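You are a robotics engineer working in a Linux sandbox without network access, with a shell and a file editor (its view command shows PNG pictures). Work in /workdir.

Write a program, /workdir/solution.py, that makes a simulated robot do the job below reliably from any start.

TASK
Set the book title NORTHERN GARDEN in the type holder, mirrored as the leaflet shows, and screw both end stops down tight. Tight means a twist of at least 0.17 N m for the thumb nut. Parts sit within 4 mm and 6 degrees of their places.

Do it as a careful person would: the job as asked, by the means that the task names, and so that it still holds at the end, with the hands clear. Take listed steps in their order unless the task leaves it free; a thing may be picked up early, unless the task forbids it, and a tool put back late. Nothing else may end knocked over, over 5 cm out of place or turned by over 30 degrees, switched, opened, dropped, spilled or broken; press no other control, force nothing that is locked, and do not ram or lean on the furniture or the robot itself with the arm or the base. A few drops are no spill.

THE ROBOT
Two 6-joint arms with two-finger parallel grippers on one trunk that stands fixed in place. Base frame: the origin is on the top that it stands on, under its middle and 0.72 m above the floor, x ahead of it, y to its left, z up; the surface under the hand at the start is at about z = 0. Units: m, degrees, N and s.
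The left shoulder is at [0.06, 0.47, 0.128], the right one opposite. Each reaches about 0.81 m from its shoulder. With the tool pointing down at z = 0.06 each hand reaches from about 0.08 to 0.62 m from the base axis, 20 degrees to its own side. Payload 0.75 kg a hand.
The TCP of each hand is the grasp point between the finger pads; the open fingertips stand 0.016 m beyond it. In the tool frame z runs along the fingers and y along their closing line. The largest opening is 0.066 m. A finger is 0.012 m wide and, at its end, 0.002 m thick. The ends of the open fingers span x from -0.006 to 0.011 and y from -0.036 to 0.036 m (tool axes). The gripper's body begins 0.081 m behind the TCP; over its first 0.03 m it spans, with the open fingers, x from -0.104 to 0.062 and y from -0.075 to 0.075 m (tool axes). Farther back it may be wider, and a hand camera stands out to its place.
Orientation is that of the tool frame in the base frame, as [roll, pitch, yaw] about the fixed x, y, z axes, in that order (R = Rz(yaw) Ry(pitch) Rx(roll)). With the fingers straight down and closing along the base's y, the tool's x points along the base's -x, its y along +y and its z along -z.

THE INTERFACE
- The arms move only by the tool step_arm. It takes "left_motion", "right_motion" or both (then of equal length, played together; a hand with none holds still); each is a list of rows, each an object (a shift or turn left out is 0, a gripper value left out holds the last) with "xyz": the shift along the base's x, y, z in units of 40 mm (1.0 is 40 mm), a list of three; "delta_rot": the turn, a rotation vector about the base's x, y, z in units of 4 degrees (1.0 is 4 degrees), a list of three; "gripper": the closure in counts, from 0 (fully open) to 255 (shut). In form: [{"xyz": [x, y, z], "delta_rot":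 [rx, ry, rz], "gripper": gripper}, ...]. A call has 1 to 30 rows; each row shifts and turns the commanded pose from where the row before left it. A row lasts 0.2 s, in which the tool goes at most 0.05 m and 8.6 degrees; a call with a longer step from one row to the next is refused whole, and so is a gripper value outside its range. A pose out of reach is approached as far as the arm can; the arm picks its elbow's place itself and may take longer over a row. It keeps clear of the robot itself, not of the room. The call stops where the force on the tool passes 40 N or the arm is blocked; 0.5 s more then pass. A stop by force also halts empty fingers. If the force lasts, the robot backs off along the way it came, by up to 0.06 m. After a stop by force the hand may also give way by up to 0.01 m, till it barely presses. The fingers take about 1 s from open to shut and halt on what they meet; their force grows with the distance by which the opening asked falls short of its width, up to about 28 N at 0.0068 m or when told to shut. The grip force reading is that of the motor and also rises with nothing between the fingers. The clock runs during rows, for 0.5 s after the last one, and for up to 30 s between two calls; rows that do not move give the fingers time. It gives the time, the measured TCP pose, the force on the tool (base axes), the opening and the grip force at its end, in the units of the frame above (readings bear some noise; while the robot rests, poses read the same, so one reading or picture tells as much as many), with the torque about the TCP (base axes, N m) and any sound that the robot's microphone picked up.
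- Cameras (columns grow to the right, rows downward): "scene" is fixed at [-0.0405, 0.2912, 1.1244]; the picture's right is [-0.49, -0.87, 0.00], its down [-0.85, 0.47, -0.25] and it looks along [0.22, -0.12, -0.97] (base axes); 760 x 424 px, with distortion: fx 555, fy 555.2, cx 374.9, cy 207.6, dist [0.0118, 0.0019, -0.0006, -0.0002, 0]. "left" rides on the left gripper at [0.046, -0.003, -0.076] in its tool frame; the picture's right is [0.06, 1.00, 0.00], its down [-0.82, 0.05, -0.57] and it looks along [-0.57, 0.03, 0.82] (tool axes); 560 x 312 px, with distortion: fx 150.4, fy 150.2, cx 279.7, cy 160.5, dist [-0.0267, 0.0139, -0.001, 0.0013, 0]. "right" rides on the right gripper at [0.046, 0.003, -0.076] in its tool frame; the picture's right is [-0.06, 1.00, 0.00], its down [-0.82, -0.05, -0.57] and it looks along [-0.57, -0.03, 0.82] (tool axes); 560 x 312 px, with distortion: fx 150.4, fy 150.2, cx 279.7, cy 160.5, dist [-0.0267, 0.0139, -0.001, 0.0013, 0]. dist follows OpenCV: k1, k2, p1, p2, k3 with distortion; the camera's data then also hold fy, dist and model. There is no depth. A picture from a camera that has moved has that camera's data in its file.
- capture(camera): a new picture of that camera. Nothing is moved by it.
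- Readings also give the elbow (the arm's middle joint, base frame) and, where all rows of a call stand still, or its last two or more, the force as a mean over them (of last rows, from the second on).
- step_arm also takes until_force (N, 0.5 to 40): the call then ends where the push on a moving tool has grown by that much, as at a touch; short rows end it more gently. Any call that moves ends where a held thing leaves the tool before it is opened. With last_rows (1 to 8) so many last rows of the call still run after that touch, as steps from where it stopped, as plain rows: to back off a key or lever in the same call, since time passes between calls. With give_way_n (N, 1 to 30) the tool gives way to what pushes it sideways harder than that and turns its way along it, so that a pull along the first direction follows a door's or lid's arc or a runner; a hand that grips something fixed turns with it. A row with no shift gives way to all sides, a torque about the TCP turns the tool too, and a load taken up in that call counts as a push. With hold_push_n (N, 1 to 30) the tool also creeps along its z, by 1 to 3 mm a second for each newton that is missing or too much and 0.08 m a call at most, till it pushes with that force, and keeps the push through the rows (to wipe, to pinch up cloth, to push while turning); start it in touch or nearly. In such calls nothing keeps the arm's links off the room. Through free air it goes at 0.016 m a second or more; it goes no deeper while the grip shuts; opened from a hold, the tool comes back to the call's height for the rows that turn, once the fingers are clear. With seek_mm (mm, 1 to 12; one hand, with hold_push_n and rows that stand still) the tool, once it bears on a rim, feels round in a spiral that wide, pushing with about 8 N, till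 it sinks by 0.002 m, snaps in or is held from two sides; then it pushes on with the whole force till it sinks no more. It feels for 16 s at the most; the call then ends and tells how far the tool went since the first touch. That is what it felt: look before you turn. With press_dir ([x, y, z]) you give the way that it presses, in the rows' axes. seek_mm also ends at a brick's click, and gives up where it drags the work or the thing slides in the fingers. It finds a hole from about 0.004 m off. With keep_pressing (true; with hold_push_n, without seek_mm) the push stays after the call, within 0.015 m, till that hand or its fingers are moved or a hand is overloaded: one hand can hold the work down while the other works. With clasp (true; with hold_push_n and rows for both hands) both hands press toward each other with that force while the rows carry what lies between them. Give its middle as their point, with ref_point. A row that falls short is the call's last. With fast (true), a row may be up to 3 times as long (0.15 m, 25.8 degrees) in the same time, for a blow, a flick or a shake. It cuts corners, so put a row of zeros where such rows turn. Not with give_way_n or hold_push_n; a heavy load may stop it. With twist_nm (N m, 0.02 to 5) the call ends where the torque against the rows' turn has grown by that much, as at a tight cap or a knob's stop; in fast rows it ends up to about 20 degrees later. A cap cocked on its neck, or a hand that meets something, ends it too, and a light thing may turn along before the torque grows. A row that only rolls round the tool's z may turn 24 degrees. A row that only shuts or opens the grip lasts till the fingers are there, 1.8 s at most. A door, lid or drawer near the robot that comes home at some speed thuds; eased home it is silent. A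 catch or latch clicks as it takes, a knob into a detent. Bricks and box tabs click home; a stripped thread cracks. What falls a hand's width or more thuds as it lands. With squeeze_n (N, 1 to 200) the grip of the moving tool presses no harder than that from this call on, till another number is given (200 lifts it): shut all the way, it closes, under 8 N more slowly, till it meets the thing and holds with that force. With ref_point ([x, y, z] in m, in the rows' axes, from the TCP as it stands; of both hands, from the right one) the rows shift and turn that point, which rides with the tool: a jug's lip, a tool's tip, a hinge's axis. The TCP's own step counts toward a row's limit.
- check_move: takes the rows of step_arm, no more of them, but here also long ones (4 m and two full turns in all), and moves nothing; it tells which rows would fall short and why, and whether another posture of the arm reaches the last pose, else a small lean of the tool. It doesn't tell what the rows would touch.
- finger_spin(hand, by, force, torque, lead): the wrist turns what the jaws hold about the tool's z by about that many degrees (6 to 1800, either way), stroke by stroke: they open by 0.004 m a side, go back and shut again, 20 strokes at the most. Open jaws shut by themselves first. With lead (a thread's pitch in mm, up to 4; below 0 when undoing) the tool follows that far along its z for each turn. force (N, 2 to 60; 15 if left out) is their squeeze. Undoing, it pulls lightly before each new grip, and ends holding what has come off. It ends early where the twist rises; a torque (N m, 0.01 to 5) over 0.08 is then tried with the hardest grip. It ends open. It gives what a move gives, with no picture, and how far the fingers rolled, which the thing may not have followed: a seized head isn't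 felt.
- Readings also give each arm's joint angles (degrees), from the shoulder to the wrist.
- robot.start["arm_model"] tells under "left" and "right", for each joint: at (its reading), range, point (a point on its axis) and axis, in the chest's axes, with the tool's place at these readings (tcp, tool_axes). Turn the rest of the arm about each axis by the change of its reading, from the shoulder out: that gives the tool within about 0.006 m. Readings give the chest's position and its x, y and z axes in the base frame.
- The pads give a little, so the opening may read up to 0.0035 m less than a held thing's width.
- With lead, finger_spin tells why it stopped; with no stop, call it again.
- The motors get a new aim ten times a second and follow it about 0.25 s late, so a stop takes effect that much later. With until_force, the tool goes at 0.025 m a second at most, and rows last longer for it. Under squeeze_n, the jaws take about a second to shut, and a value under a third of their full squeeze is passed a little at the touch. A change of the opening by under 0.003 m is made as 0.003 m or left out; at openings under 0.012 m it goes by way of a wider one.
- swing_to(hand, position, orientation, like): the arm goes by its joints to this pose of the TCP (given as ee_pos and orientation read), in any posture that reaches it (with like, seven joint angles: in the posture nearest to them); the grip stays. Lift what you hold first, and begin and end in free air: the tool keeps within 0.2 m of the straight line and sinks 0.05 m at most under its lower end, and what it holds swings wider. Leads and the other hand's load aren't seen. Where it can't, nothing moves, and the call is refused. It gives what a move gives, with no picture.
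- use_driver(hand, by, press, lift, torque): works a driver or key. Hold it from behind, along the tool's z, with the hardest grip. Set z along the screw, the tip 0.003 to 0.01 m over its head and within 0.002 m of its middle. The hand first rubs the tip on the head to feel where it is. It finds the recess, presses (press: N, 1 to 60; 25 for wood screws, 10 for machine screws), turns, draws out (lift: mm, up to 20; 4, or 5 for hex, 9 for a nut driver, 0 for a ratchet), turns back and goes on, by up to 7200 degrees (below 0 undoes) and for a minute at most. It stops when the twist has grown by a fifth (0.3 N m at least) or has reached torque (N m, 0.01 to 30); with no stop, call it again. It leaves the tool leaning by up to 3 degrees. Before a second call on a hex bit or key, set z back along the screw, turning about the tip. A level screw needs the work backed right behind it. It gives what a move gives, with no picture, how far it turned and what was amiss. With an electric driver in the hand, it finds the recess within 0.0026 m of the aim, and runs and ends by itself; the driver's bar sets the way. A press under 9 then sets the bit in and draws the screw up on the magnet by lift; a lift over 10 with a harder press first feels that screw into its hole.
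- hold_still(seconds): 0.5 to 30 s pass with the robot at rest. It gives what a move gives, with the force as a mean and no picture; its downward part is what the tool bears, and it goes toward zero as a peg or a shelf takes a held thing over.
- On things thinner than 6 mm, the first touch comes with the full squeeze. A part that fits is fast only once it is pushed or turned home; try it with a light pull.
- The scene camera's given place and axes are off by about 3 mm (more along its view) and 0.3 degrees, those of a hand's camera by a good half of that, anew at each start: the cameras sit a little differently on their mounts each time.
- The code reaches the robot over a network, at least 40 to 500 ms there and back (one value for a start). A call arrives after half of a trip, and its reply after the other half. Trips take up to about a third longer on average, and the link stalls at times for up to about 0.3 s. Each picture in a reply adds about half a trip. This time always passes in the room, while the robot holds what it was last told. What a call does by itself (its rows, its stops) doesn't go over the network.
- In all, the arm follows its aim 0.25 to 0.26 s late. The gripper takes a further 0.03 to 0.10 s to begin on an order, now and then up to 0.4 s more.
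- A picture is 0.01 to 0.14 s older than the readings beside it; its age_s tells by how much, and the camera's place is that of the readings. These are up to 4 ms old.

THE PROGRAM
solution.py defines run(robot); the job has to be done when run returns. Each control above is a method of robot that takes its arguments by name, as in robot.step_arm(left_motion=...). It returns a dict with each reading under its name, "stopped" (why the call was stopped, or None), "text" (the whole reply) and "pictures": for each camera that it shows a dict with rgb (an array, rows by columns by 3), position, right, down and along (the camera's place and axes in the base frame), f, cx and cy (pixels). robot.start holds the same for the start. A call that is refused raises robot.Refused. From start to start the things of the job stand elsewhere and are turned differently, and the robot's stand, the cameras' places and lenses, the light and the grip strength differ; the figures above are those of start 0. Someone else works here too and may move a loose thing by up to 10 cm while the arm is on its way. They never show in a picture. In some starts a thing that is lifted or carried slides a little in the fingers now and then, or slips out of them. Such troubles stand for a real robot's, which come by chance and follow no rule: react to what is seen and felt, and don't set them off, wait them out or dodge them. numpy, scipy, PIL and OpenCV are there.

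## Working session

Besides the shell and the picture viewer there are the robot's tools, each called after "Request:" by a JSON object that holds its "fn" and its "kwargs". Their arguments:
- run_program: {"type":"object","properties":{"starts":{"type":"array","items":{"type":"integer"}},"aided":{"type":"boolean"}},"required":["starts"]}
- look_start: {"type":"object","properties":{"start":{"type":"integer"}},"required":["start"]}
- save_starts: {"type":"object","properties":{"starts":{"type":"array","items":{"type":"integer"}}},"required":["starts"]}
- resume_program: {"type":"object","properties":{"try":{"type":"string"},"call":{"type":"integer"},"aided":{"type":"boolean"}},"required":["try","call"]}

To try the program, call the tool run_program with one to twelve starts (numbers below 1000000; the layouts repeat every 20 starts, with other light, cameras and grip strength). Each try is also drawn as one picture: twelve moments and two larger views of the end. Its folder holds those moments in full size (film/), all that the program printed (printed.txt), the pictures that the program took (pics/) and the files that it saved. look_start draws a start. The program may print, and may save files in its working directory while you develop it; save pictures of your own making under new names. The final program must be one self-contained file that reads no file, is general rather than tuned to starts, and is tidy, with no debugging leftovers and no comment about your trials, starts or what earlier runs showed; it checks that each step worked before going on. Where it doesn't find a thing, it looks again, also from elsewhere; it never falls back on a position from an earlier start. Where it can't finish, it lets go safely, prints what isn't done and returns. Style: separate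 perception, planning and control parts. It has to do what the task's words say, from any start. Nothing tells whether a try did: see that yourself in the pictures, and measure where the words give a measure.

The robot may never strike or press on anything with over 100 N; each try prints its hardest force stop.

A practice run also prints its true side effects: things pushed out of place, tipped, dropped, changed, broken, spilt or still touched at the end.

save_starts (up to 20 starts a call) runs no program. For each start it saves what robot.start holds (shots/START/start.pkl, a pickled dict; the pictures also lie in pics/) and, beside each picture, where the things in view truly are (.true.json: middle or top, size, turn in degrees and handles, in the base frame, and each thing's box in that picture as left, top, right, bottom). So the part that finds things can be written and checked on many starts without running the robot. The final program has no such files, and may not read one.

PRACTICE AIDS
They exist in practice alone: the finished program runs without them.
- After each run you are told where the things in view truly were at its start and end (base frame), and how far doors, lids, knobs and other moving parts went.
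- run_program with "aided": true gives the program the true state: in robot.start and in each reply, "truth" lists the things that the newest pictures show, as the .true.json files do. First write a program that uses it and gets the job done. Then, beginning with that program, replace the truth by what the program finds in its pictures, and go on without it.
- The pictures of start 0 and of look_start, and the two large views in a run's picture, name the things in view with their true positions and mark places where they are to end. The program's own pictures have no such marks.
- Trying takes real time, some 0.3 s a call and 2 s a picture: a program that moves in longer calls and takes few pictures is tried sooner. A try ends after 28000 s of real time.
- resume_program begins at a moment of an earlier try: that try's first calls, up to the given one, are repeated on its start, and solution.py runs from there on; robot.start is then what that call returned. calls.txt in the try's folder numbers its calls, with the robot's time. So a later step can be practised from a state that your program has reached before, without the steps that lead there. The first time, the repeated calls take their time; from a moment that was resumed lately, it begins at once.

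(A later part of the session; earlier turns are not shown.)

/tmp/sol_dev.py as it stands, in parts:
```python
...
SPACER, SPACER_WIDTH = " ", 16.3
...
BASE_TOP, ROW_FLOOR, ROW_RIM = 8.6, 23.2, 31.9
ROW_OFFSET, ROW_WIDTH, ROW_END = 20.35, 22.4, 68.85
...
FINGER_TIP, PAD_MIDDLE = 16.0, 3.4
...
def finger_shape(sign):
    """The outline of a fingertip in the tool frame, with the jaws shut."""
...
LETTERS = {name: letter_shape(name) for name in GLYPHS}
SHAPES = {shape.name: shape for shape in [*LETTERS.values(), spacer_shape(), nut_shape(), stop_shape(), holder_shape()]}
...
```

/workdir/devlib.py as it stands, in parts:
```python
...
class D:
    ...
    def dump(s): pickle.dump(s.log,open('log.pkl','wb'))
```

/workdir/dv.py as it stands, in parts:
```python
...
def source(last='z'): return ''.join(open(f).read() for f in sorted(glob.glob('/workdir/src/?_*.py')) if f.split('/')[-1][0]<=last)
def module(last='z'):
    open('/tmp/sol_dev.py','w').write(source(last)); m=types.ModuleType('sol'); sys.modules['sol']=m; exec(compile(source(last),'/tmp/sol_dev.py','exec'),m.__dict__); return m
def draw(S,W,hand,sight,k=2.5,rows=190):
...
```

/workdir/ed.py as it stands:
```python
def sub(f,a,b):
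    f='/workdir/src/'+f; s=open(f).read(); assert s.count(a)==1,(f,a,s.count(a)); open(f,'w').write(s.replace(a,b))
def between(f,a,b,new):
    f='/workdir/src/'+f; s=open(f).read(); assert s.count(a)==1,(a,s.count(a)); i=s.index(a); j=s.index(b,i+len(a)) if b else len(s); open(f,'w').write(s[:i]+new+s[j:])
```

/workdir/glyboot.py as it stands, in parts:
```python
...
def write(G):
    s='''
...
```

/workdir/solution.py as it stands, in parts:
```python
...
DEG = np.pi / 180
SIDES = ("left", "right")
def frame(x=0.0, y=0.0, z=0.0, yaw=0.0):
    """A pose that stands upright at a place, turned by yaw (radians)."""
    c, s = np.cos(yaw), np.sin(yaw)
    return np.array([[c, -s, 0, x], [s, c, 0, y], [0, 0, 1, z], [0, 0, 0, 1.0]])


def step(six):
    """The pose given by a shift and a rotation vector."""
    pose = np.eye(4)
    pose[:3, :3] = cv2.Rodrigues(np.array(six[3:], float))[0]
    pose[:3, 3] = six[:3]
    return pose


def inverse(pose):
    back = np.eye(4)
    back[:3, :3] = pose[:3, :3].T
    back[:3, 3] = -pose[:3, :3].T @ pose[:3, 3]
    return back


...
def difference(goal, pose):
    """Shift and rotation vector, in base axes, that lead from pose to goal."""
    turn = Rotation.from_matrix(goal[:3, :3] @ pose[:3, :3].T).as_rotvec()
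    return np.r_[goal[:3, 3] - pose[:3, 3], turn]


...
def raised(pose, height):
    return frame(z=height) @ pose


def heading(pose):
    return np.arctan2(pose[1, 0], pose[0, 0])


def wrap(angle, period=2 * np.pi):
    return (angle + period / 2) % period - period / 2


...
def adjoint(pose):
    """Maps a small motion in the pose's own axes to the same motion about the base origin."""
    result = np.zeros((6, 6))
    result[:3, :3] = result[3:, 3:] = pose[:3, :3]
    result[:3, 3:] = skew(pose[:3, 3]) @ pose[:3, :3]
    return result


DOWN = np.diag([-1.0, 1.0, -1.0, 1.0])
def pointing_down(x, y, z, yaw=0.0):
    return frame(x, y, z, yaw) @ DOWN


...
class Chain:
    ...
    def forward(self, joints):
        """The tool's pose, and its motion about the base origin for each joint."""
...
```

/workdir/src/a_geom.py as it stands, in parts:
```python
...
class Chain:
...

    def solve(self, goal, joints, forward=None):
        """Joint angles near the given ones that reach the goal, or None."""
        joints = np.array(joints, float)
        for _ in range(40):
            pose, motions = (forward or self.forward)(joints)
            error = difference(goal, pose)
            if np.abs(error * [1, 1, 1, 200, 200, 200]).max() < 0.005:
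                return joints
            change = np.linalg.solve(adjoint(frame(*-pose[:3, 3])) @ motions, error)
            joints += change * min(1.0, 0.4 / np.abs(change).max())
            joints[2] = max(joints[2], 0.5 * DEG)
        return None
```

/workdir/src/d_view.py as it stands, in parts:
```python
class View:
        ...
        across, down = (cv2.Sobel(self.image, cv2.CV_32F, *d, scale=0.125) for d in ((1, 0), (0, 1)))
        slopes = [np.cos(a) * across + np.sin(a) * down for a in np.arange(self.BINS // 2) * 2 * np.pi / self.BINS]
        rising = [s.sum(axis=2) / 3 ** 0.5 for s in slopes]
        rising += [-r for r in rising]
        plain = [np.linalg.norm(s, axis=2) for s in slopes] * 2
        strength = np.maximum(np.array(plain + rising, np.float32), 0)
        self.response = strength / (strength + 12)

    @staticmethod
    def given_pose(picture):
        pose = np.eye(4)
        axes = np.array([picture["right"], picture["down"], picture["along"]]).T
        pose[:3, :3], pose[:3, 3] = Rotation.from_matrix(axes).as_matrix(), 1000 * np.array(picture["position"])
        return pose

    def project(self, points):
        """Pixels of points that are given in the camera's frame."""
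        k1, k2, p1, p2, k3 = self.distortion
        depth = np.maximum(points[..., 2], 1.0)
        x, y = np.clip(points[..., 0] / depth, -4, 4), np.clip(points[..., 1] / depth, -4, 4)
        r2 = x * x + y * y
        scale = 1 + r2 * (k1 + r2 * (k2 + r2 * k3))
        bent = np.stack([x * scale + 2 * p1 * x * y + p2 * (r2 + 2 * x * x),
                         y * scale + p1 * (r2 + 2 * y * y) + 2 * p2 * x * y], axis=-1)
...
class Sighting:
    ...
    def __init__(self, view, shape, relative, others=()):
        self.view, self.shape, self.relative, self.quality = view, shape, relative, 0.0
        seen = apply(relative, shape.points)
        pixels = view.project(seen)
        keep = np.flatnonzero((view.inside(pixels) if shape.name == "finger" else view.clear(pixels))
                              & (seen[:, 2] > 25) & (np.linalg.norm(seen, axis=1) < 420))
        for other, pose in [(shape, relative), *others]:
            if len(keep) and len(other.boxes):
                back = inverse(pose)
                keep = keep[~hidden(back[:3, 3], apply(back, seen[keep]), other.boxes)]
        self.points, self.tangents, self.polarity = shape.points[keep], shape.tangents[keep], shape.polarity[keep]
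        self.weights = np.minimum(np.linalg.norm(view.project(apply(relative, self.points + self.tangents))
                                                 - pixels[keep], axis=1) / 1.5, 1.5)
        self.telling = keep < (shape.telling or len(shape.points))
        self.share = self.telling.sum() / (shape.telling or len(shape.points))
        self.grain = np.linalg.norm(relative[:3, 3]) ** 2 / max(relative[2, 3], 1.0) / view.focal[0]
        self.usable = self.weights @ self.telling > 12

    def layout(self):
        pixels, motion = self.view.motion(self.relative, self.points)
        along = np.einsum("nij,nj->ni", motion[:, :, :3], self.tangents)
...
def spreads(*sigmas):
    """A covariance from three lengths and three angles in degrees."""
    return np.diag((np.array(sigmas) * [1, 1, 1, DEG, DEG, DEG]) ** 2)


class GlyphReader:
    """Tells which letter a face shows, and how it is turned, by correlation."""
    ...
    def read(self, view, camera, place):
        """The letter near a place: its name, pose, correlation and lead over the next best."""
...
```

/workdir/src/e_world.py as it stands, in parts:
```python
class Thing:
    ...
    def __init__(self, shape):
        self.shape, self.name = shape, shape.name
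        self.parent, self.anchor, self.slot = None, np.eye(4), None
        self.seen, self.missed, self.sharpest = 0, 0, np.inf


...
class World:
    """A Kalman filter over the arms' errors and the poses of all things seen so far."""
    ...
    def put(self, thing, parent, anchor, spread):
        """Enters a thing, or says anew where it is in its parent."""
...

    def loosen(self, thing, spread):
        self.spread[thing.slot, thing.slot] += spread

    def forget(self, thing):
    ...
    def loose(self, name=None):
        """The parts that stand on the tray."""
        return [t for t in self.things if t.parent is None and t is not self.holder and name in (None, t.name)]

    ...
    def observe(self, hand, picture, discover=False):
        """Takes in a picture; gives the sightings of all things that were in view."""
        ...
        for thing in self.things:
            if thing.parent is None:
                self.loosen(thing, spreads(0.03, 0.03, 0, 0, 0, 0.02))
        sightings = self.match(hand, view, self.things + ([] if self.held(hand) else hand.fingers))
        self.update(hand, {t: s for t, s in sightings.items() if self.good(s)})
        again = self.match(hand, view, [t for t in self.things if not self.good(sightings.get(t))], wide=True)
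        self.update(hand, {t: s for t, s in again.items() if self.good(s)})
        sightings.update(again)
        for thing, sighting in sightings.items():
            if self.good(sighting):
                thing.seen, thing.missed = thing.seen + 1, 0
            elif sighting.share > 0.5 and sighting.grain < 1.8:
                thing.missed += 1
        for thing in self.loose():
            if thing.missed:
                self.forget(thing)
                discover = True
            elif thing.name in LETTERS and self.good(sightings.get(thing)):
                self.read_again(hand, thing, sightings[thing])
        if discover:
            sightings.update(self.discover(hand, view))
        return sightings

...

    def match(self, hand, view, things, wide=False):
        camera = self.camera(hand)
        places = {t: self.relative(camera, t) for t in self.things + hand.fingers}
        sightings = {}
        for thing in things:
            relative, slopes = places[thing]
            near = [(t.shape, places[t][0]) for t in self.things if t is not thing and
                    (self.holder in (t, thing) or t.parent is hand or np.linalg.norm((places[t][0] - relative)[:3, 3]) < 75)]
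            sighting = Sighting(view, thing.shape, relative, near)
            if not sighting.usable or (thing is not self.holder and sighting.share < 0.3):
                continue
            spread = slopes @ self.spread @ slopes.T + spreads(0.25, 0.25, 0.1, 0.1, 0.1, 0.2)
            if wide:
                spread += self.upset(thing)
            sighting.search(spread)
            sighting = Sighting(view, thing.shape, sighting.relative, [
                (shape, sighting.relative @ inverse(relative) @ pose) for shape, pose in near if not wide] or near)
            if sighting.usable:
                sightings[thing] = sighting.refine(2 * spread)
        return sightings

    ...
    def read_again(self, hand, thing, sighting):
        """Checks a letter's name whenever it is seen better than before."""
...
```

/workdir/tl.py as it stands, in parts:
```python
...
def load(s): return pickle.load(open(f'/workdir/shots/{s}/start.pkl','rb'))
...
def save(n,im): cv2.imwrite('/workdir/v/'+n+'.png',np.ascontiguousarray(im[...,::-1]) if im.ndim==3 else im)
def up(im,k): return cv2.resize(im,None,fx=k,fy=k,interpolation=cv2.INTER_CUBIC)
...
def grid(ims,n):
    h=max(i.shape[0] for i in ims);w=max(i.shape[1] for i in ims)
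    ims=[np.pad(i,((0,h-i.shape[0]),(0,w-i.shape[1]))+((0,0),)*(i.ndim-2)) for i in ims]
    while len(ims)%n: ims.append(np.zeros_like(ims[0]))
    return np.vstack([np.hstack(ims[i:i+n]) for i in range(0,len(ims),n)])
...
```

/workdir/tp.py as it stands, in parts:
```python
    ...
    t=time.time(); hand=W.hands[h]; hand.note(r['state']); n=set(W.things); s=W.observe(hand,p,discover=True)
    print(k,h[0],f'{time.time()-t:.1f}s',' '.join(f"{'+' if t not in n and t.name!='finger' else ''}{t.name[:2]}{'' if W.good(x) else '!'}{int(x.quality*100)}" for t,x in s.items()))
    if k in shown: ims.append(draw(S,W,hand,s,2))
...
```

```bash
cd /workdir && python - <<'E'
from ed import *
between('e_world.py',"        for thing, sighting in sightings.items():\n            if self.good(sighting):\n                thing.seen","        if discover:\n            sightings.update",
'''        for thing, sighting in sightings.items():
            if self.good(sighting):
                thing.seen, thing.missed = thing.seen + 1, 0
            elif sighting.plain and sighting.quality < 0.75 * self.least(thing):
                thing.missed += 1
        for thing in self.loose():
            if thing.missed >= min(thing.seen, 2):
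                self.forget(thing)
                discover = True
            elif thing.name in LETTERS and self.good(sightings.get(thing)):
                self.read_again(hand, thing, sightings[thing])
''')
between('e_world.py',"    @staticmethod\n    def good(","    def match(",
'''    @staticmethod
    def least(thing):
        return {"holder": 0.42, "stop": 0.42}.get(thing.name, 0.58)

    def good(self, sighting):
        return sighting is not None and sighting.quality > self.least(sighting.shape)

''')
sub('e_world.py',"self.seen, self.missed, self.sharpest = 0, 0, np.inf","self.seen, self.missed, self.sharpest = 1, 0, np.inf")
sub('d_view.py',"        self.usable = self.weights @ self.telling > 12\n","""        self.usable = self.weights @ self.telling > 12
        eye = inverse(relative)[:3, 3]
        self.plain = self.share > 0.5 and self.grain < 1.8 and np.hypot(*eye[:2]) < eye[2] - shape.height
""")
E
cat > src/f_plan.py <<'E'


# ============================================================================ planning

ROWS = {1: "NORTHERN", -1: SPACER + "GARDEN"[::-1] + SPACER}   # far and near row, each from its closed end
TRAVEL = 112.0        # height of the TCP at which a held part clears everything
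GRIP_DEPTH = 8.5


def parking(side):
    return pointing_down(250, 330 if side == "left" else -330, 200)


def slots():
    """Row, place in the row, name and distance from the closed end of each sort, in order."""
    for row, names in ROWS.items():
        ends = np.cumsum([SHAPES[name].width for name in names])
        for index, name in enumerate(names):
            yield row, index, name, ends[index] - SHAPES[name].width / 2


def seat(row, distance):
    """The pose in the holder of a sort whose middle is that far from the row's closed end."""
    return frame(row * ROW_OFFSET, row * (distance - ROW_END), ROW_FLOOR)


def grasp(shape, yaw, along=0.0):
    """The tool's pose on a part, with the pads' middle at `along` on the part's y."""
    return pointing_down(0, along, shape.height - GRIP_DEPTH + FINGER_TIP, yaw) @ frame(-PAD_MIDDLE)


def tipped(angle):
    """A turn about y that lowers the side of -x."""
    return step([0, 0, 0, 0, -angle, 0])
E
cat > src/g_arm.py <<'E'


# ============================================================================ control


class Trouble(Exception):
    """A step did not work out."""


class Arm:
    """Moves one hand to true poses, allowing for the sag and the friction of its joints."""

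    SLACK = np.radians([0.17, 1.0, 0.47, 0.13, 0.17, 0.17])
    SCATTER = np.radians([0.04, 0.15, 0.08, 0.08, 0.08, 0.05])

    def __init__(self, robot, world, side):
        self.robot, self.world, self.side = robot, world, side
        self.hand = world.hands[side]
        self.chain, self.offset, self.stopped = self.hand.chain, np.zeros(6), None
        self.command = self.chain.solve(pointing_down(*self.hand.read[:3, 3] + [0, 0, 8]), self.hand.joints)

    @property
    def pose(self):
        return self.world.tool(self.hand, self.hand.joints)[0]

    def solve(self, goal, near=None):
        """Joint readings at which the tool is truly at the goal, or None if it can't get there."""
        if near is None:
            azimuth = np.arctan2(*(goal[:3, 3] - self.chain.shoulder)[1::-1])
            near = self.chain.rest.copy()
            near[0], near[5] = azimuth, wrap(azimuth - heading(goal @ DOWN))
        joints = self.chain.solve(goal, near, lambda q: self.world.tool(self.hand, q))
        margin = np.radians([2, 3, 8, 2, 2, 2])
        if joints is None or (joints < self.chain.range[:, 0] + margin).any() or (joints > self.chain.range[:, 1] - margin).any():
            return None
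        return joints

    def balance(self, joints):
        """The command under which the joints would rest there without friction."""
        pose, motions = self.chain.forward(joints)
        shoulder, elbow = (adjoint(frame(*-pose[:3, 3])) @ motions)[2, 1:3] / 400
        return joints + self.offset + np.radians([0, 1.45 * shoulder - 0.5 * elbow, 0.5 * elbow, 0, 0, 0])

    def note(self, reply):
        self.hand.note(reply)
        self.reply, self.stopped = reply, reply["stopped"]

    def send(self, commands, opening=None, **options):
        rows, last = [], self.chain.forward(self.command)[0]
        for command in commands:
            pose = self.chain.forward(command)[0]
            change, last = difference(pose, last), pose
            count = int(max(1, np.ceil(np.linalg.norm(change[:3]) / 48), np.ceil(np.linalg.norm(change[3:]) / (8.4 * DEG))))
            rows += [{"xyz": (change[:3] / count / 40).tolist(), "delta_rot": (change[3:] / count / 4 / DEG).tolist()}
                     for _ in range(count)]
        if opening is not None:
            rows[0]["gripper"] = int(np.clip(round(255 * (1 - opening / 66)), 0, 255))
        self.command = commands[-1]
        for first in range(0, len(rows), 30):
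            self.note(self.robot.step_arm(**{self.side + "_motion": rows[first:first + 30]}, **options))
            if self.stopped:
                self.command = self.balance(self.hand.joints)
                break

    def route(self, poses, speed):
        """Joint readings along straight lines through the poses, a row apart."""
        path, last = [self.hand.joints], self.pose
        for goal in poses:
            start, end = path[-1], self.solve(goal)
            if end is None:
                raise Trouble("a place is out of reach")
            way = goal[:3, 3] - last[:3, 3]
            turn = abs(end[5] - start[5] - end[0] + start[0]) + np.linalg.norm(goal[:3, 2] - last[:3, 2])
            count = int(np.ceil(max(np.linalg.norm(way) / speed, turn / min(7.5 * DEG, speed * DEG), 1)))
            for share in np.arange(1, count) / count:
                joints = start + share * (end - start)
                between = self.world.tool(self.hand, joints)[0]
                between[:3, 3] = last[:3, 3] + share * way
                exact = self.solve(between, joints)
                path.append(joints if exact is None else exact)
            path.append(end)
            last = goal
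        return path

    def follow(self, poses, speed=30.0, free=True, opening=None):
        """Goes through the poses at `speed` mm a row. A free move also teaches the arm's offset."""
        path = self.route(poses, speed)
        senses = np.clip(np.diff(path, axis=0) / (0.03 * DEG), -1, 1)
        commands = [self.balance(joints) + sense * self.SLACK for joints, sense in zip(path, [senses[0], *senses])]
        self.send(commands + commands[-1:] * 3, opening)
        if free and not self.stopped:
            self.offset += 0.8 * (path[-1] - self.hand.joints)

    def error(self, goal, tolerance):
        """The way to the goal in the tool's axes, in units of the tolerance (mm and degrees)."""
        return difference(inverse(self.pose) @ goal, np.eye(4)) / (np.array(tolerance) * [1, 1, 1, DEG, DEG, DEG])

    def settle(self, goal, tolerance, tries=6):
        """Corrects the pose in free air, with as few joints as will do."""
        scale = np.array(tolerance) * [1, 1, 1, DEG, DEG, DEG]
        for _ in range(tries):
            error = self.error(goal, tolerance)
            if np.abs(error).max() < 1:
                return True
            start = self.hand.joints
            pose, motions = self.world.tool(self.hand, start)
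            slopes = adjoint(inverse(pose)) @ motions / scale[:, None]
            options = []
            for used in itertools.product((1, 0), repeat=6):
                change = np.linalg.lstsq(slopes * used, error, rcond=None)[0] * used
                options.append((np.sum((slopes @ change - error) ** 2) + np.sum((slopes * self.SCATTER * used) ** 2), change))
            change = min(options[:-1], key=lambda option: option[0])[1]
            sense = np.sign(change)
            self.send([self.balance(start + change) + sense * self.SLACK] * 4)
            miss = start + change - self.hand.joints
            stuck = (sense != 0) & ((self.hand.joints - start) * sense < 0.25 * np.abs(change))
            self.offset += np.where(stuck, sense * np.maximum(np.abs(miss), 0.3 * self.SLACK), 0.8 * miss)
        return np.abs(self.error(goal, tolerance)).max() < 1

    def travel(self, goal, opening=None):
        """Up, across and down to the goal."""
        here = self.pose
        way = [raised(pose, TRAVEL - pose[2, 3]) for pose in (here, goal) if pose[2, 3] < TRAVEL - 4]
        self.follow(way + [goal], opening=opening)

    def grip(self, opening):
        self.send([self.command] * 3, opening)

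    def look(self, discover=False):
        return self.world.observe(self.hand, self.robot.capture(camera=self.side)["pictures"][self.side], discover)
E
cat > src/h_job.py <<'E'


class Job:
    """The steps of the job, each checked before the next one."""

    def __init__(self, robot):
        self.world = World(robot.start)
        self.arms = {side: Arm(robot, self.world, side) for side in SIDES}
        self.active, self.placed = None, {}

    def use(self, arm):
        """Makes room for an arm."""
        for other in self.arms.values():
            if other is not arm and self.active in (None, other):
                other.travel(parking(other.side))
        self.active = arm
        return arm

    def survey(self):
        for side, sign in (("left", 1), ("right", -1)):
            arm = self.use(self.arms[side])
            for x, y in ((350, 280), (270, 280), (190, 300), (190, 60), (270, 50), (350, 50)):
                arm.travel(pointing_down(x, sign * y, 150))
                arm.look(discover=True)

    def choose(self, name, goal, along):
        """The part, arm and grasp that serve best to bring a part of that name to the goal."""
        options = []
        for thing, arm, yaw in itertools.product(self.world.loose(name), self.arms.values(), (90 * DEG, -90 * DEG)):
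            hold = grasp(thing.shape, yaw, along)
            poses = [pose @ hold for pose in (self.world.pose(thing), goal)]
            joints = [arm.solve(raised(pose, height)) for pose in poses for height in (0, TRAVEL - pose[2, 3])]
            if all(q is not None for q in joints):
                reach = sum(np.linalg.norm(pose[:2, 3] - arm.chain.shoulder[:2]) for pose in poses)
                options.append((reach + 100 * max(abs(q[5]) for q in joints) + 60 * (arm is not self.active), thing, arm, hold))
        return min(options, key=lambda option: option[0])[1:]

    def pick(self, arm, thing, hold):
        world = self.world
        arm.travel(raised(world.pose(thing) @ hold, GRIP_DEPTH + 14), opening=37)
        seen = arm.look(discover=True)
        if not world.good(seen.get(thing)):
            raise Trouble("the part is not where it was")
        arm.settle(raised(world.pose(thing) @ hold, GRIP_DEPTH + 8), (2, 2, 7, 1, 1, 1.5))
        arm.look()
        arm.follow([world.pose(thing) @ hold], speed=6)
        arm.settle(world.pose(thing) @ hold, (1.2, 2, 1.2, 1, 1, 1.5), tries=3)
        trace("grasp", arm.error(world.pose(thing) @ hold, [1] * 6))
        arm.grip(0)
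        anchor = world.pose(thing, arm.hand)
        world.put(thing, arm.hand, anchor, spreads(1.5, 0.7, 0.7, 1.5, 1, 2))
        trace("width", arm.hand.opening)

    def insert(self, arm, thing, row, distance):
        world = self.world

        def tool(across, gap, height, tilt):
            place = world.pose(world.holder) @ seat(row, distance + gap) @ frame(across, 0, height) @ tipped(tilt * DEG)
            return place @ inverse(world.pose(thing, arm.hand))

        def report(tag):
            place = inverse(world.pose(world.holder) @ seat(row, distance)) @ world.pose(thing)
            trace(tag, difference(place, np.eye(4)) / [1, row, 1, DEG, DEG, DEG], arm.hand.force, arm.stopped)

        arm.travel(tool(2.5, 4, 34, 8))
        arm.look()
        trace("in hand", difference(world.pose(thing, arm.hand) @ grasp(thing.shape, heading(world.pose(arm.hand, thing) @ DOWN)), np.eye(4)) / [1, 1, 1, DEG, DEG, DEG])
        arm.settle(tool(2.5, 4, 30, 8), (2, 2, 6, 1, 1, 1))
        arm.follow([tool(2.5, 4, 15, 8)], speed=6)
        arm.look()
        arm.settle(tool(2.5, 3.5, 14, 8), (1.3, 1.2, 2, 1, 1, 0.8))
        report("above")
        arm.follow([tool(2.5, 3, 5.5, 8), tool(-2, 3, 4, 6), tool(-1, 3, 1.5, 0)], speed=2, free=False)
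        report("in")
        arm.look()
        report("seen")
        arm.follow([tool(0, -1.5, 1, 0), tool(0, -1.5, -2, 0)], speed=2, free=False)
        report("home")
        arm.grip(30)
        report("open")
        world.loosen(world.holder, spreads(0.7, 0.7, 0, 0, 0, 0.4))
        world.put(thing, world.holder, seat(row, distance), spreads(0.4, 1.0, 0, 0, 0, 1))
        arm.follow([raised(arm.pose, 25)], speed=8)
        seen = arm.look()
        report("left")
        trace("quality", seen[thing].quality if thing in seen else None, world.pose(world.holder)[:2, 3], heading(world.pose(world.holder)) / DEG)

    def set_sort(self, row, index, name, distance):
        world = self.world
        for thing in world.loose(name):
            if name in "HNO" + SPACER and abs(wrap(heading(world.pose(thing, world.holder)))) > 90 * DEG:
                world.turn_round(thing)
        thing, arm, hold = self.choose(name, world.pose(world.holder) @ seat(row, distance), 2.0 * row)
        trace("---", name, arm.side)
        self.use(arm)
        self.pick(arm, thing, hold)
        self.insert(arm, thing, row, distance)
        self.placed[row, index] = thing

    def run(self):
        if self.world.holder is None:
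            self.survey()
        for row, index, name, distance in slots():
            if (row, index) not in self.placed:
                checkpoint(self)
                self.set_sort(row, index, name, distance)
        checkpoint(self)


def run(robot):
    Job(robot).run()
E
python - <<'E'
import sys; sys.path.insert(0,'/workdir')
from ed import *
sub('e_world.py',"    def loosen(self, thing, spread):",'''    def turn_round(self, thing):
        """Takes the other end of a symmetric part for its front."""
        signs = np.array([-1, -1, 1, -1, -1, 1])
        thing.anchor = thing.anchor @ frame(yaw=np.pi)
        self.state[thing.slot] *= signs
        self.spread[thing.slot, :] *= signs[:, None]
        self.spread[:, thing.slot] *= signs

    def loosen(self, thing, spread):''')
E
cat > wrap.py <<'E'

# ---- development wrapper
import pickle as _pk, base64 as _b64, zlib as _zl, time as _tm, traceback as _tb
np.set_printoptions(precision=1, suppress=True, linewidth=200)
_LOG = []; _N = [0]; _CK = []; _TR = []
def trace(*a):
    s = ' '.join(f'{x:.2f}' if isinstance(x, float) else str(x) for x in a if x is not None)
    _TR.append(f'[{_N[0]}] ' + s)
class _P(_pk.Pickler):
    def persistent_id(s, o):
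        if isinstance(o, Shape): return ('shape', o.name, float(o.points[0, 1]))
        if isinstance(o, (GlyphReader, View, _Rec, Sighting)): return (type(o).__name__,)
    def reducer_override(s, o): return NotImplemented
def _dump(o):
    import io; f = io.BytesIO(); _walk = _flat(o); _pk.dump(_walk, f); return _zl.compress(f.getvalue(), 1)
def _flat(o, memo=None):
    memo = {} if memo is None else memo
    if isinstance(o, Shape): return ('#shape', o.name, float(o.points[0, 1]))
    if isinstance(o, (GlyphReader, View, _Rec, Sighting)): return ('#' + type(o).__name__,)
    if type(o).__name__ in ('Job', 'Arm', 'World', 'Hand', 'Thing', 'Chain'):
        if id(o) in memo: return ('#ref', memo[id(o)])
        k = memo[id(o)] = len(memo); return ('#obj', k, type(o).__name__, {a: _flat(v, memo) for a, v in vars(o).items() if a != 'reply'})
    if isinstance(o, dict): return ('#dict', [(_flat(k, memo), _flat(v, memo)) for k, v in o.items()])
    if isinstance(o, (list, tuple, set)): return ('#' + type(o).__name__, [_flat(v, memo) for v in o])
    return o
_RD = []
def _unflat(o, robot, memo):
    if not isinstance(o, tuple): return o
    u = lambda v: _unflat(v, robot, memo)
    if o[0] == '#shape': return finger_shape(int(np.sign(o[2]))) if o[1] == 'finger' else SHAPES[o[1]]
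    if o[0] == '#GlyphReader':
        if not _RD: _RD.append(GlyphReader())
        return _RD[0]
    if o[0] == '#_Rec': return robot
    if o[0] == '#ref': return memo[o[1]]
    if o[0] == '#obj':
        x = memo[o[1]] = object.__new__(globals()[o[2]])
        for a, v in o[3].items(): setattr(x, a, u(v))
        return x
    if o[0] == '#dict': return {u(k): u(v) for k, v in o[1]}
    if o[0] in ('#list', '#tuple', '#set'): return {'#list': list, '#tuple': tuple, '#set': set}[o[0]](u(v) for v in o[1])
def _load(b, robot=None): return _unflat(_pk.loads(_zl.decompress(b)), robot, {})
def checkpoint(job):
    _CK.append((_N[0], _dump(job))); trace('checkpoint', _LOG[-1]['r'].get('time') if _LOG else 0)
    if _STOP is not None and len(_CK) > _STOP: raise SystemExit
class _Rec:
    def __init__(s, robot): s._r = robot; s.start = robot.start; s.Refused = robot.Refused
    def __getattr__(s, name):
        f = getattr(s._r, name)
        def call(**kw):
            r = f(**kw); _N[0] += 1; q = dict(r)
            q['pictures'] = {c: {k: v for k, v in p.items() if k != 'rgb'} for c, p in r.get('pictures', {}).items()}
            _LOG.append(dict(n=_N[0], name=name, kw=kw, r=q)); return r
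        return call
_observe = World.observe
def _obs(s, hand, picture, *a, **k):
    if _LOG: _LOG[-1]['world'] = _dump(s); _LOG[-1]['args'] = (a, k)
    return _observe(s, hand, picture, *a, **k)
World.observe = _obs
_run = run
def run(robot):
    rec = _Rec(robot)
    try:
        if _RESUME:
            _N[0] = _RESUME[0]; job = _load(_b64.b64decode(_RESUME[1]), rec)
        else: job = Job(rec)
        (_main(job, rec) if '_main' in globals() else job.run())
    except SystemExit: pass
    except Exception: trace(_tb.format_exc()); print(_tb.format_exc()[-600:])
    finally:
        _pk.dump(dict(log=_LOG, ck=_CK, start={k: v for k, v in robot.start.items() if k != 'pictures'}), open('log.pkl', 'wb')); open('trace.txt', 'w').write('\n'.join(_TR) + '\n')
E
cat > mk.py <<'E'
# mk.py [stop=N] [resume=RUN:CALL] [main=file]
import sys,pickle,base64
from dv import source
o=dict(a.split('=') for a in sys.argv[1:]); res=None
if 'resume' in o:
    run,n=o['resume'].split(':'); ck=dict(pickle.load(open(f'/workdir/runs/{run}/log.pkl','rb'))['ck']); res=(int(n),base64.b64encode(ck[int(n)]).decode())
s=source()+f"\n_STOP={o.get('stop')}\n_RESUME={res!r}\n"+open('/workdir/wrap.py').read()+(open(o['main']).read() if 'main' in o else '')
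compile(s,'s','exec'); open('/workdir/solution.py','w').write(s)
E
python mk.py stop=3 && python - <<'E'
import sys; sys.path.insert(0,'/workdir')
from dv import *
S=module('h'); st=load(1)
class R: start=st
J=S.Job(R())
for side,pts in(('left',[(175,350),(240,350),(240,-45),(200,-45),(240,128),(328,-40)]),('right',[(175,-320),(240,75),(200,-98),(328,40)])):
    for x,y in pts:
        for z in (38,112):
            print(side,x,y,z,[None if q is None else np.degrees(q).round() for yaw in(90,-90) for q in [J.arms[side].solve(S.pointing_down(x,y,z,yaw*S.DEG))]])
E
```

```text
left 175 350 38 [array([ 46., -24., 153.,   0.,  51., 136.]), None]
left 175 350 112 [array([ 46., -34., 143.,   0.,  71., 136.]), None]
left 240 350 38 [array([ 34., -13., 144.,   0.,  49., 124.]), None]
left 240 350 112 [array([ 34., -23., 135.,   0.,  67., 124.]), None]
left 240 -45 38 [array([ 71.,  44.,  58.,   0.,  78., 161.]), None]
left 240 -45 112 [array([ 71.,  42.,  48.,   0.,  90., 161.]), None]
left 200 -45 38 [array([ 75.,  41.,  63.,   0.,  75., 165.]), None]
left 200 -45 112 [array([ 75.,  39.,  54.,   0.,  87., 165.]), None]
left 240 128 38 [array([ 62.,  15., 108.,   0.,  57., 152.]), None]
left 240 128 112 [array([ 62.,   9., 101.,   0.,  70., 152.]), None]
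left 328 -40 38 [array([ 62.,  54.,  40.,   0.,  86., 152.]), None]
left 328 -40 112 [array([ 62.,  58.,  18.,   0., 104., 152.]), None]
right 175 -320 38 [array([ 52., -19., 149.,  -0.,  50., -38.]), array([ 52., -19., 149.,   0.,  50., 142.])]
right 175 -320 112 [array([ 52., -28., 140.,  -0.,  69., -38.]), array([ 52., -28., 140.,   0.,  69., 142.])]
right 240 75 38 [array([ 72.,  53.,  42.,  -0.,  85., -18.]), array([ 72.,  53.,  42.,   0.,  85., 162.])]
right 240 75 112 [array([ 72.,  55.,  23.,  -0., 102., -18.]), array([ 72.,  55.,  23.,   0., 102., 162.])]
right 200 -98 38 [array([ 69.,  17., 105.,  -0.,  58., -21.]), array([ 69.,  17., 105.,   0.,  58., 159.])]
right 200 -98 112 [array([ 69.,  11.,  99.,  -0.,  71., -21.]), array([ 69.,  11.,  99.,   0.,  71., 159.])]
right 328 40 38 [array([ 62.,  54.,  40.,  -0.,  86., -28.]), array([ 62.,  54.,  40.,   0.,  86., 152.])]
right 328 40 112 [array([ 62.,  58.,  18.,  -0., 105., -28.]), array([ 62.,  58.,  18.,   0., 104., 152.])]
```

```bash
cd /workdir && python - <<'E'
from ed import *
between('g_arm.py',"        if near is None:\n","        margin =",
'''        joints = self.chain.solve(goal, self.chain.guess(goal) if near is None else near, lambda q: self.world.tool(self.hand, q))
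''')
sub('a_geom.py',"    def solve(self, goal, joints, forward=None):",'''    def guess(self, goal):
        """The resting posture, swung toward the goal and turned like it."""
        swing = np.subtract(*(np.arctan2(*(pose[:3, 3] - self.points[0])[1::-1]) for pose in (goal, self.tool)))
        joints = self.rest.copy()
        joints[0] += wrap(swing) * np.sign(self.axes[0, 2])
        joints[5] = wrap(joints[5] + (heading(goal) - heading(self.tool) - swing) * np.sign(self.axes[5, 2]))
        return joints

    def solve(self, goal, joints, forward=None):''')
sub('g_arm.py',"(turn", "(turn") if False else None
sub('g_arm.py',"turn = abs(end[5] - start[5] - end[0] + start[0]) + np.linalg.norm(goal[:3, 2] - last[:3, 2])",
 "turn = abs((end - start)[[0, 5]] @ self.chain.axes[[0, 5], 2]) + np.linalg.norm(goal[:3, 2] - last[:3, 2])")
E
python mk.py stop=3 && python - <<'E'
import sys; sys.path.insert(0,'/workdir')
from dv import *
S=module('h'); st=load(1)
class R: start=st
J=S.Job(R())
for side,pts in(('left',[(175,350),(240,-45),(240,128)]),('right',[(175,-320)])):
    for x,y in pts:
        for z in (38,):
            print(side,x,y,z,[None if q is None else np.degrees(q).round() for yaw in(90,-90) for q in [J.arms[side].solve(S.pointing_down(x,y,z,yaw*S.DEG))]])
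E
```

```text
left 175 350 38 [array([ 46., -24., 153.,   0.,  51., 136.]), array([ 46., -24., 153.,  -0.,  51., -44.])]
left 240 -45 38 [array([ 71.,  44.,  58.,   0.,  78., 161.]), array([ 71.,  44.,  58.,  -0.,  78., -19.])]
left 240 128 38 [array([ 62.,  15., 108.,   0.,  57., 152.]), array([ 62.,  15., 108.,  -0.,  57., -28.])]
right 175 -320 38 [array([ 52., -19., 149.,  -0.,  50., -38.]), array([ 52., -19., 149.,   0.,  50., 142.])]
```

Request:
{"fn": "run_program", "kwargs": {"starts": [1,2], "aided": true}}

```text
start 1: the program ran to its end; ended at 174 s after 86 calls; force stops 0; side effects: none; picture: runs/012_start1/film.png
truly, at the start (base frame, m): type holder middle [0.22, 0.015, 0.024], turned -90.0 degrees; brass letter middle [0.175, 0.2, 0.02], turned -90.0 degrees; brass letter middle [0.175, -0.22, 0.02], turned -90.0 degrees; brass letter middle [0.175, 0.35, 0.02], turned -90.0 degrees; brass letter middle [0.175, -0.17, 0.02], turned -90.0 degrees; brass letter middle [0.175, -0.32, 0.02], turned -90.0 degrees; brass letter middle [0.305, 0.25, 0.02], turned -90.0 degrees; brass letter middle [0.24, 0.3, 0.02], turned -90.0 degrees; brass letter middle [0.24, 0.35, 0.02], turned -90.0 degrees; blank spacer middle [0.24, 0.2, 0.018], turned -90.0 degrees; brass letter middle [0.175, -0.27, 0.02], turned -90.0 degrees; brass letter middle [0.305, 0.2, 0.02], turned -90.0 degrees; brass letter middle [0.305, -0.22, 0.02], turned -90.0 degrees; brass letter middle [0.24, -0.17, 0.02], turned -90.0 degrees; brass letter middle [0.24, -0.27, 0.02], turned -90.0 degrees; brass letter middle [0.24, -0.32, 0.02], turned -90.0 degrees
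truly, at the end (base frame, m): type holder middle [0.22, 0.015, 0.024], turned -90.0 degrees; brass letter middle [0.175, 0.2, 0.02], turned -90.0 degrees; brass letter middle [0.24, -0.027, 0.043], turned -90.0 degrees; brass letter middle [0.241, -0.009, 0.043], turned -90.0 degrees; brass letter middle [0.175, -0.17, 0.02], turned -90.0 degrees; brass letter middle [0.175, -0.32, 0.02], turned -90.0 degrees; brass letter middle [0.24, 0.3, 0.02], turned -90.0 degrees; brass letter middle [0.24, 0.35, 0.02], turned -90.0 degrees; blank spacer middle [0.24, 0.2, 0.018], turned -90.0 degrees; brass letter middle [0.175, -0.27, 0.02], turned -90.0 degrees; brass letter middle [0.305, 0.2, 0.02], turned -90.0 degrees; brass letter middle [0.305, -0.22, 0.02], turned -90.0 degrees; brass letter middle [0.24, -0.17, 0.02], turned -90.0 degrees; brass letter middle [0.24, -0.27, 0.02], turned -90.0 degrees; brass letter middle [0.24, -0.045, 0.043], turned -90.0 degrees; blank spacer middle [0.175, 0.3, 0.018], turned -90.0 degrees

start 2: the program ran to its end; ended at 148 s after 82 calls; force stops 0; side effects: none; picture: runs/012_start2/film.png
truly, at the start (base frame, m): type holder middle [0.22, 0.015, 0.024], turned -90.0 degrees; brass letter middle [0.175, 0.2, 0.02], turned -90.0 degrees; brass letter middle [0.175, -0.22, 0.02], turned -90.0 degrees; brass letter middle [0.175, 0.35, 0.02], turned -90.0 degrees; brass letter middle [0.175, -0.17, 0.02], turned -90.0 degrees; brass letter middle [0.175, -0.32, 0.02], turned -90.0 degrees; brass letter middle [0.305, 0.25, 0.02], turned -90.0 degrees; brass letter middle [0.24, 0.3, 0.02], turned -90.0 degrees; brass letter middle [0.24, 0.35, 0.02], turned -90.0 degrees; blank spacer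 middle [0.24, 0.2, 0.018], turned -90.0 degrees; brass letter middle [0.175, -0.27, 0.02], turned -90.0 degrees; brass letter middle [0.305, 0.2, 0.02], turned -90.0 degrees; brass letter middle [0.305, -0.22, 0.02], turned -90.0 degrees; brass letter middle [0.24, -0.17, 0.02], turned -90.0 degrees; brass letter middle [0.24, -0.27, 0.02], turned -90.0 degrees; brass letter middle [0.24, -0.32, 0.02], turned -90.0 degrees
truly, at the end (base frame, m): type holder middle [0.22, 0.015, 0.024], turned -90.0 degrees; brass letter middle [0.175, 0.2, 0.02], turned -90.0 degrees; brass letter middle [0.241, -0.027, 0.043], turned -90.0 degrees; brass letter middle [0.241, -0.009, 0.043], turned -90.0 degrees; brass letter middle [0.175, -0.17, 0.02], turned -90.0 degrees; brass letter middle [0.175, -0.32, 0.02], turned -90.0 degrees; brass letter middle [0.305, 0.25, 0.02], turned -90.0 degrees; brass letter middle [0.175, -0.27, 0.02], turned -90.0 degrees; brass letter middle [0.305, 0.2, 0.02], turned -90.0 degrees; brass letter middle [0.305, -0.22, 0.02], turned -90.0 degrees; brass letter middle [0.24, -0.17, 0.02], turned -90.0 degrees; brass letter middle [0.24, -0.27, 0.02], turned -90.0 degrees; brass letter middle [0.241, -0.045, 0.043], turned -90.0 degrees; end stop middle [0.328, 0.094, 0.024], turned -90.0 degrees; end stop middle [0.328, 0.024, 0.024], turned -90.0 degrees; thumb nut middle [0.328, -0.04, 0.014], turned 180.0 degrees
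```

```bash
cd /workdir && cat runs/012_start1/trace.txt runs/012_start2/trace.txt; sed -n 28,50p runs/012_start1/calls.txt | cut -c1-150
```

```text
[26] checkpoint
[26] --- N right
[32] grasp [ 0.8 -0.1  1.1 -0.1  0.2  0. ]
[33] width 20.20
[35] in hand [ 3.6 -0.4  1.6 -0.7 -1.   0. ]
[41] above [ 1.8  3.7 13.9 -0.2 -7.9  0. ] [-2.  -4.2 -2.1]
[42] in [ 0.4  1.4  0.4 -0.2  0.  -0.1] [-2.  -6.6 -1.5]
[43] seen [-0.3  2.2  1.  -0.2 -0.1 -0.2] [-2.  -6.6 -1.5]
[44] home [ 0.8 -0.9 -0.2  0.2 -0.1 -0.1] [ 2.1  4.  12. ]
[45] open [-0.4 -4.  -4.5 -0.2  0.  -0.1] [ 0.2 -0.1  2.2]
[47] left [-0.1 -0.3  0.  -0.   0.  -0.7] [ 0.2 -0.1 -3.7]
[47] quality 0.95 [217.6  13.5] -0.43
[47] checkpoint
[47] --- O right
[52] grasp [-0.2  1.1  0.6  0.1 -0.   0. ]
[53] width 20.20
[55] in hand [ 3.2  0.2 -0.5  0.1 -0.8 -0. ]
[59] above [ 3.1  3.9 14.3 -0.1 -7.8  0.2] [-0.1  1.   0. ]
[60] in [ 0.9  2.8  1.   0.2 -0.2 -0.1] [-3.5 -7.2 -0.7]
[61] seen [-0.2  3.6  1.4  0.1 -0.2 -0.1] [-3.5 -7.2 -0.7]
[62] home [ 0.8 -0.   1.1  0.3 -0.3 -0.2] [ 1.4  2.1 12.9]
[63] open [-0.4 -1.6 -3.  -0.1 -0.2 -0.1] [0.5 0.9 3. ]
[65] left [-0.3  0.7  0.  -0.   0.  -0. ] [-0.1  0.  -3.8]
[65] quality 0.94 [216.5  13.1] -0.25
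[65] checkpoint
[65] --- R left
[74] grasp [ 0.4 -1.   2.9  0.2  0.5 -0.1]
[75] width 20.20
[77] in hand [-0.6  0.5  2.7  1.3 -0.2 -0. ]
[80] above [ 3.3  3.3 13.4 -0.  -7.9  0. ] [-0.4 -2.9  2.5]
[81] in [-0.6  3.3  0.7 -0.1 -0.2  0. ] [-3.5  8.2 -1.4]
[82] seen [-0.3  3.   0.9 -0.4 -0.  -0.1] [-3.5  8.2 -1.4]
[83] home [ 0.2 -0.3  0.8 -0.3 -0.  -0.1] [ 0.4 -0.3 11. ]
[84] open [ 0.7 -0.1  0.9 -0.3 -0.1 -0.2] [ 0.8 -0.2  1.2]
[86] left [ 0.4 -0.2  0.  -0.   0.  -0.2] [-0.7  0.3 -3.9]
[86] quality 0.94 [216.9  12.7] -0.44
[86] checkpoint
[26] checkpoint
[26] --- N right
[31] grasp [-0.7  0.4 -1.2  0.3 -0.2  0.1]
[32] width 20.00
[34] in hand [ 1.3 -0.  -0.8 -0.3 -1.2  0. ]
[40] above [ 1.3  2.9 13.  -0.2 -7.5 -0.1] [-2.5 -4.4  0.4]
[41] in [-0.8  4.5  3.7 -0.1 -0.   0.2] [-3.5 -6.3 -1.6]
[42] seen [ 0.2  4.2  4.3 -0.1 -0.2  0. ] [-3.5 -6.3 -1.6]
[43] home [-0.7  0.2 -0.8  0.  -0.   0.2] [0.  1.3 6.8]
[44] open [-0.3 -1.  -2.1 -0.2 -0.2  0.3] [0.3 2.3 0.7]
[46] left [ 0.4 -0.3  0.   0.  -0.   0.4] [-0.2  0.5 -2.4]
[46] quality 0.90 [215.4  15. ] -0.18
[46] checkpoint
[46] --- O right
[51] grasp [-0.   0.8  0.6  0.1 -0.  -0. ]
[52] width 20.30
[54] in hand [ 1.9  0.2  0.6  0.2 -0.5 -0. ]
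[59] above [ 2.   2.4 12.4 -0.  -7.9  0.1] [2.1 4.7 0.1]
[60] in [-0.8  5.1  4.4  0.2  0.  -0.1] [-3.  -4.6 -0.8]
[61] seen [ 0.   4.9  4.7  0.3  0.  -0.1] [-3.  -4.6 -0.8]
[62] home [-0.7  0.6  0.2  0.2 -0.1  0.2] [ 0.   3.7 12. ]
[63] open [-0.3 -0.7 -1.3  0.1  0.   0.1] [0.6 1.3 2.3]
[65] left [ 0.   0.1  0.   0.  -0.   0.1] [-0.7 -0.2 -3.2]
[65] quality 0.96 [215.   14.7] -0.09
[65] checkpoint
[65] --- R left
[70] grasp [ 0.2 -0.2 -1.  -0.5 -0.4  0.3]
[71] width 20.00
[73] in hand [-1.6  0.2 -1.1  0.1 -1.7 -0. ]
[76] above [ 3.5  4.5 15.1 -0.4 -8.   0.3] [ 0.3 -1.8  1. ]
[77] in [0.  2.7 0.9 0.1 0.1 0.2] [-2.6  8.4 -2.2]
[78] seen [-0.2  2.6  1.1 -0.   0.3  0.1] [-2.6  8.4 -2.2]
[79] home [ 0.3 -0.2  1.   0.3  0.1  0.2] [0.1 4.  8.2]
[80] open [-0.1 -0.4  1.   0.2  0.4  0.3] [ 1.2 -2.4  1. ]
[82] left [ 0.4 -0.2  0.   0.  -0.  -0.4] [ 0.5 -1.6 -2.3]
[82] quality 0.93 [215.4  13.9] -0.35
[82] checkpoint
28 60.1 s capture
29 62.6 s step_arm
30 62.9 s capture
31 65.7 s step_arm
32 67.3 s step_arm
33 69.1 s step_arm
34 73.5 s step_arm
35 73.8 s capture
36 75.8 s step_arm
37 78.0 s step_arm
38 78.3 s capture
39 80.3 s step_arm
40 81.8 s step_arm
41 83.5 s step_arm
42 87.5 s step_arm
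43 87.8 s capture
44 90.5 s step_arm
45 92.1 s step_arm
46 94.5 s step_arm
47 94.8 s capture
48 99.2 s step_arm
49 99.5 s capture
50 101.9 s step_arm
```

```bash
cd /workdir && cat >> dv.py <<'E'
def devmod():
    m=types.ModuleType('sol'); sys.modules['sol']=m; s=source()+"\n_STOP=None\n_RESUME=None\n"+open('/workdir/wrap.py').read(); open('/tmp/sol_dev.py','w').write(s)
    exec(compile(s,'/tmp/sol_dev.py','exec'),m.__dict__); np.set_printoptions(precision=2); return m
def runlog(run): return pickle.load(open(glob.glob(f'/workdir/runs/{run}/log.pkl')[0],'rb'))
def shot(S,run,n,L=None):
    e=[e for e in (L or runlog(run))['log'] if e['n']==n][0]; side=e['kw']['camera']; p=dict(e['r']['pictures'][side])
    p['rgb']=cv2.imread(f'/workdir/runs/{run}/pics/{n:03d}_{side}.png')[...,::-1].copy()
    W=S._load(e['world']) if 'world' in e else None
    return W,side,p,e
E
cat > ov.py <<'E'
# ov.py RUN n n ... [k=2.5] [raw=1] [crop=x0,x1,y0,y1] [cols=2]
from dv import *
S=devmod(); o=dict(a.split('=') for a in sys.argv[2:] if '=' in a); k=float(o.get('k',2.5)); ims=[]; run=sys.argv[1]; L=runlog(run)
x0,x1,y0,y1=map(int,o.get('crop','130,430,0,190').split(','))
for a in sys.argv[2:]:
    if '=' in a: continue
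    if ':' in a: run,a=a.split(':'); L=runlog(run)
    W,side,p,e=shot(S,run,int(a),L)
    if 'raw' in o or W is None: im=up((255*(p['rgb']/255.)**.7).astype('u1'),k)
    else:
        hand=W.hands[side]; s=W.observe(hand,p,*e['args'][0],**e['args'][1]); im=draw(S,W,hand,s,k,312)
        print(a,' '.join(f"{t.name[:2]}{'' if W.good(x) else '!'}{int(x.quality*100)}" for t,x in s.items()))
    im=np.ascontiguousarray(im[int(y0*k):int(y1*k),int(x0*k):int(x1*k)]); cv2.putText(im,a,(5,20),0,.7,(255,0,0),2); ims.append(im)
save('a',grid(ims,int(o.get('cols',2))))
E
ls runs/012_start1/pics | tail -30 | tr '\n' ' '; python ov.py 012_start1 30 35 38 43 79 86 k=3
```

```text
049_right.json 049_right.png 056_right.json 056_right.png 061_right.json 061_right.png 063_right.json 063_right.png 066_right.json 066_right.png 071_right.json 071_right.png 074_right.json 074_right.png 078_right.json 078_right.png 083_right.json 083_right.png 087_left.json 087_left.png 090_left.json 090_left.png 098_left.json 098_left.png 102_left.json 102_left.png 104_left.json 104_left.png 109_left.json 109_left.png [ WARN:0@0.407] global loadsave.cpp:275 findDecoder imread_('/workdir/runs/012_start1/pics/030_right.png'): can't open/read file: check file path/integrity
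Traceback (most recent call last):
  File "/workdir/ov.py", line 8, in <module>
    W,side,p,e=shot(S,run,int(a),L)
               ~~~~^^^^^^^^^^^^^^^^
  File "/workdir/dv.py", line 25, in shot
    p['rgb']=cv2.imread(f'/workdir/runs/{run}/pics/{n:03d}_{side}.png')[...,::-1].copy()
             ~~~~~~~~~~~~~~~~~~~~~~~~~~~~~~~~~~~~~~~~~~~~~~~~~~~~~~~~~~^^^^^^^^^^
TypeError: 'NoneType' object is not subscriptable
```

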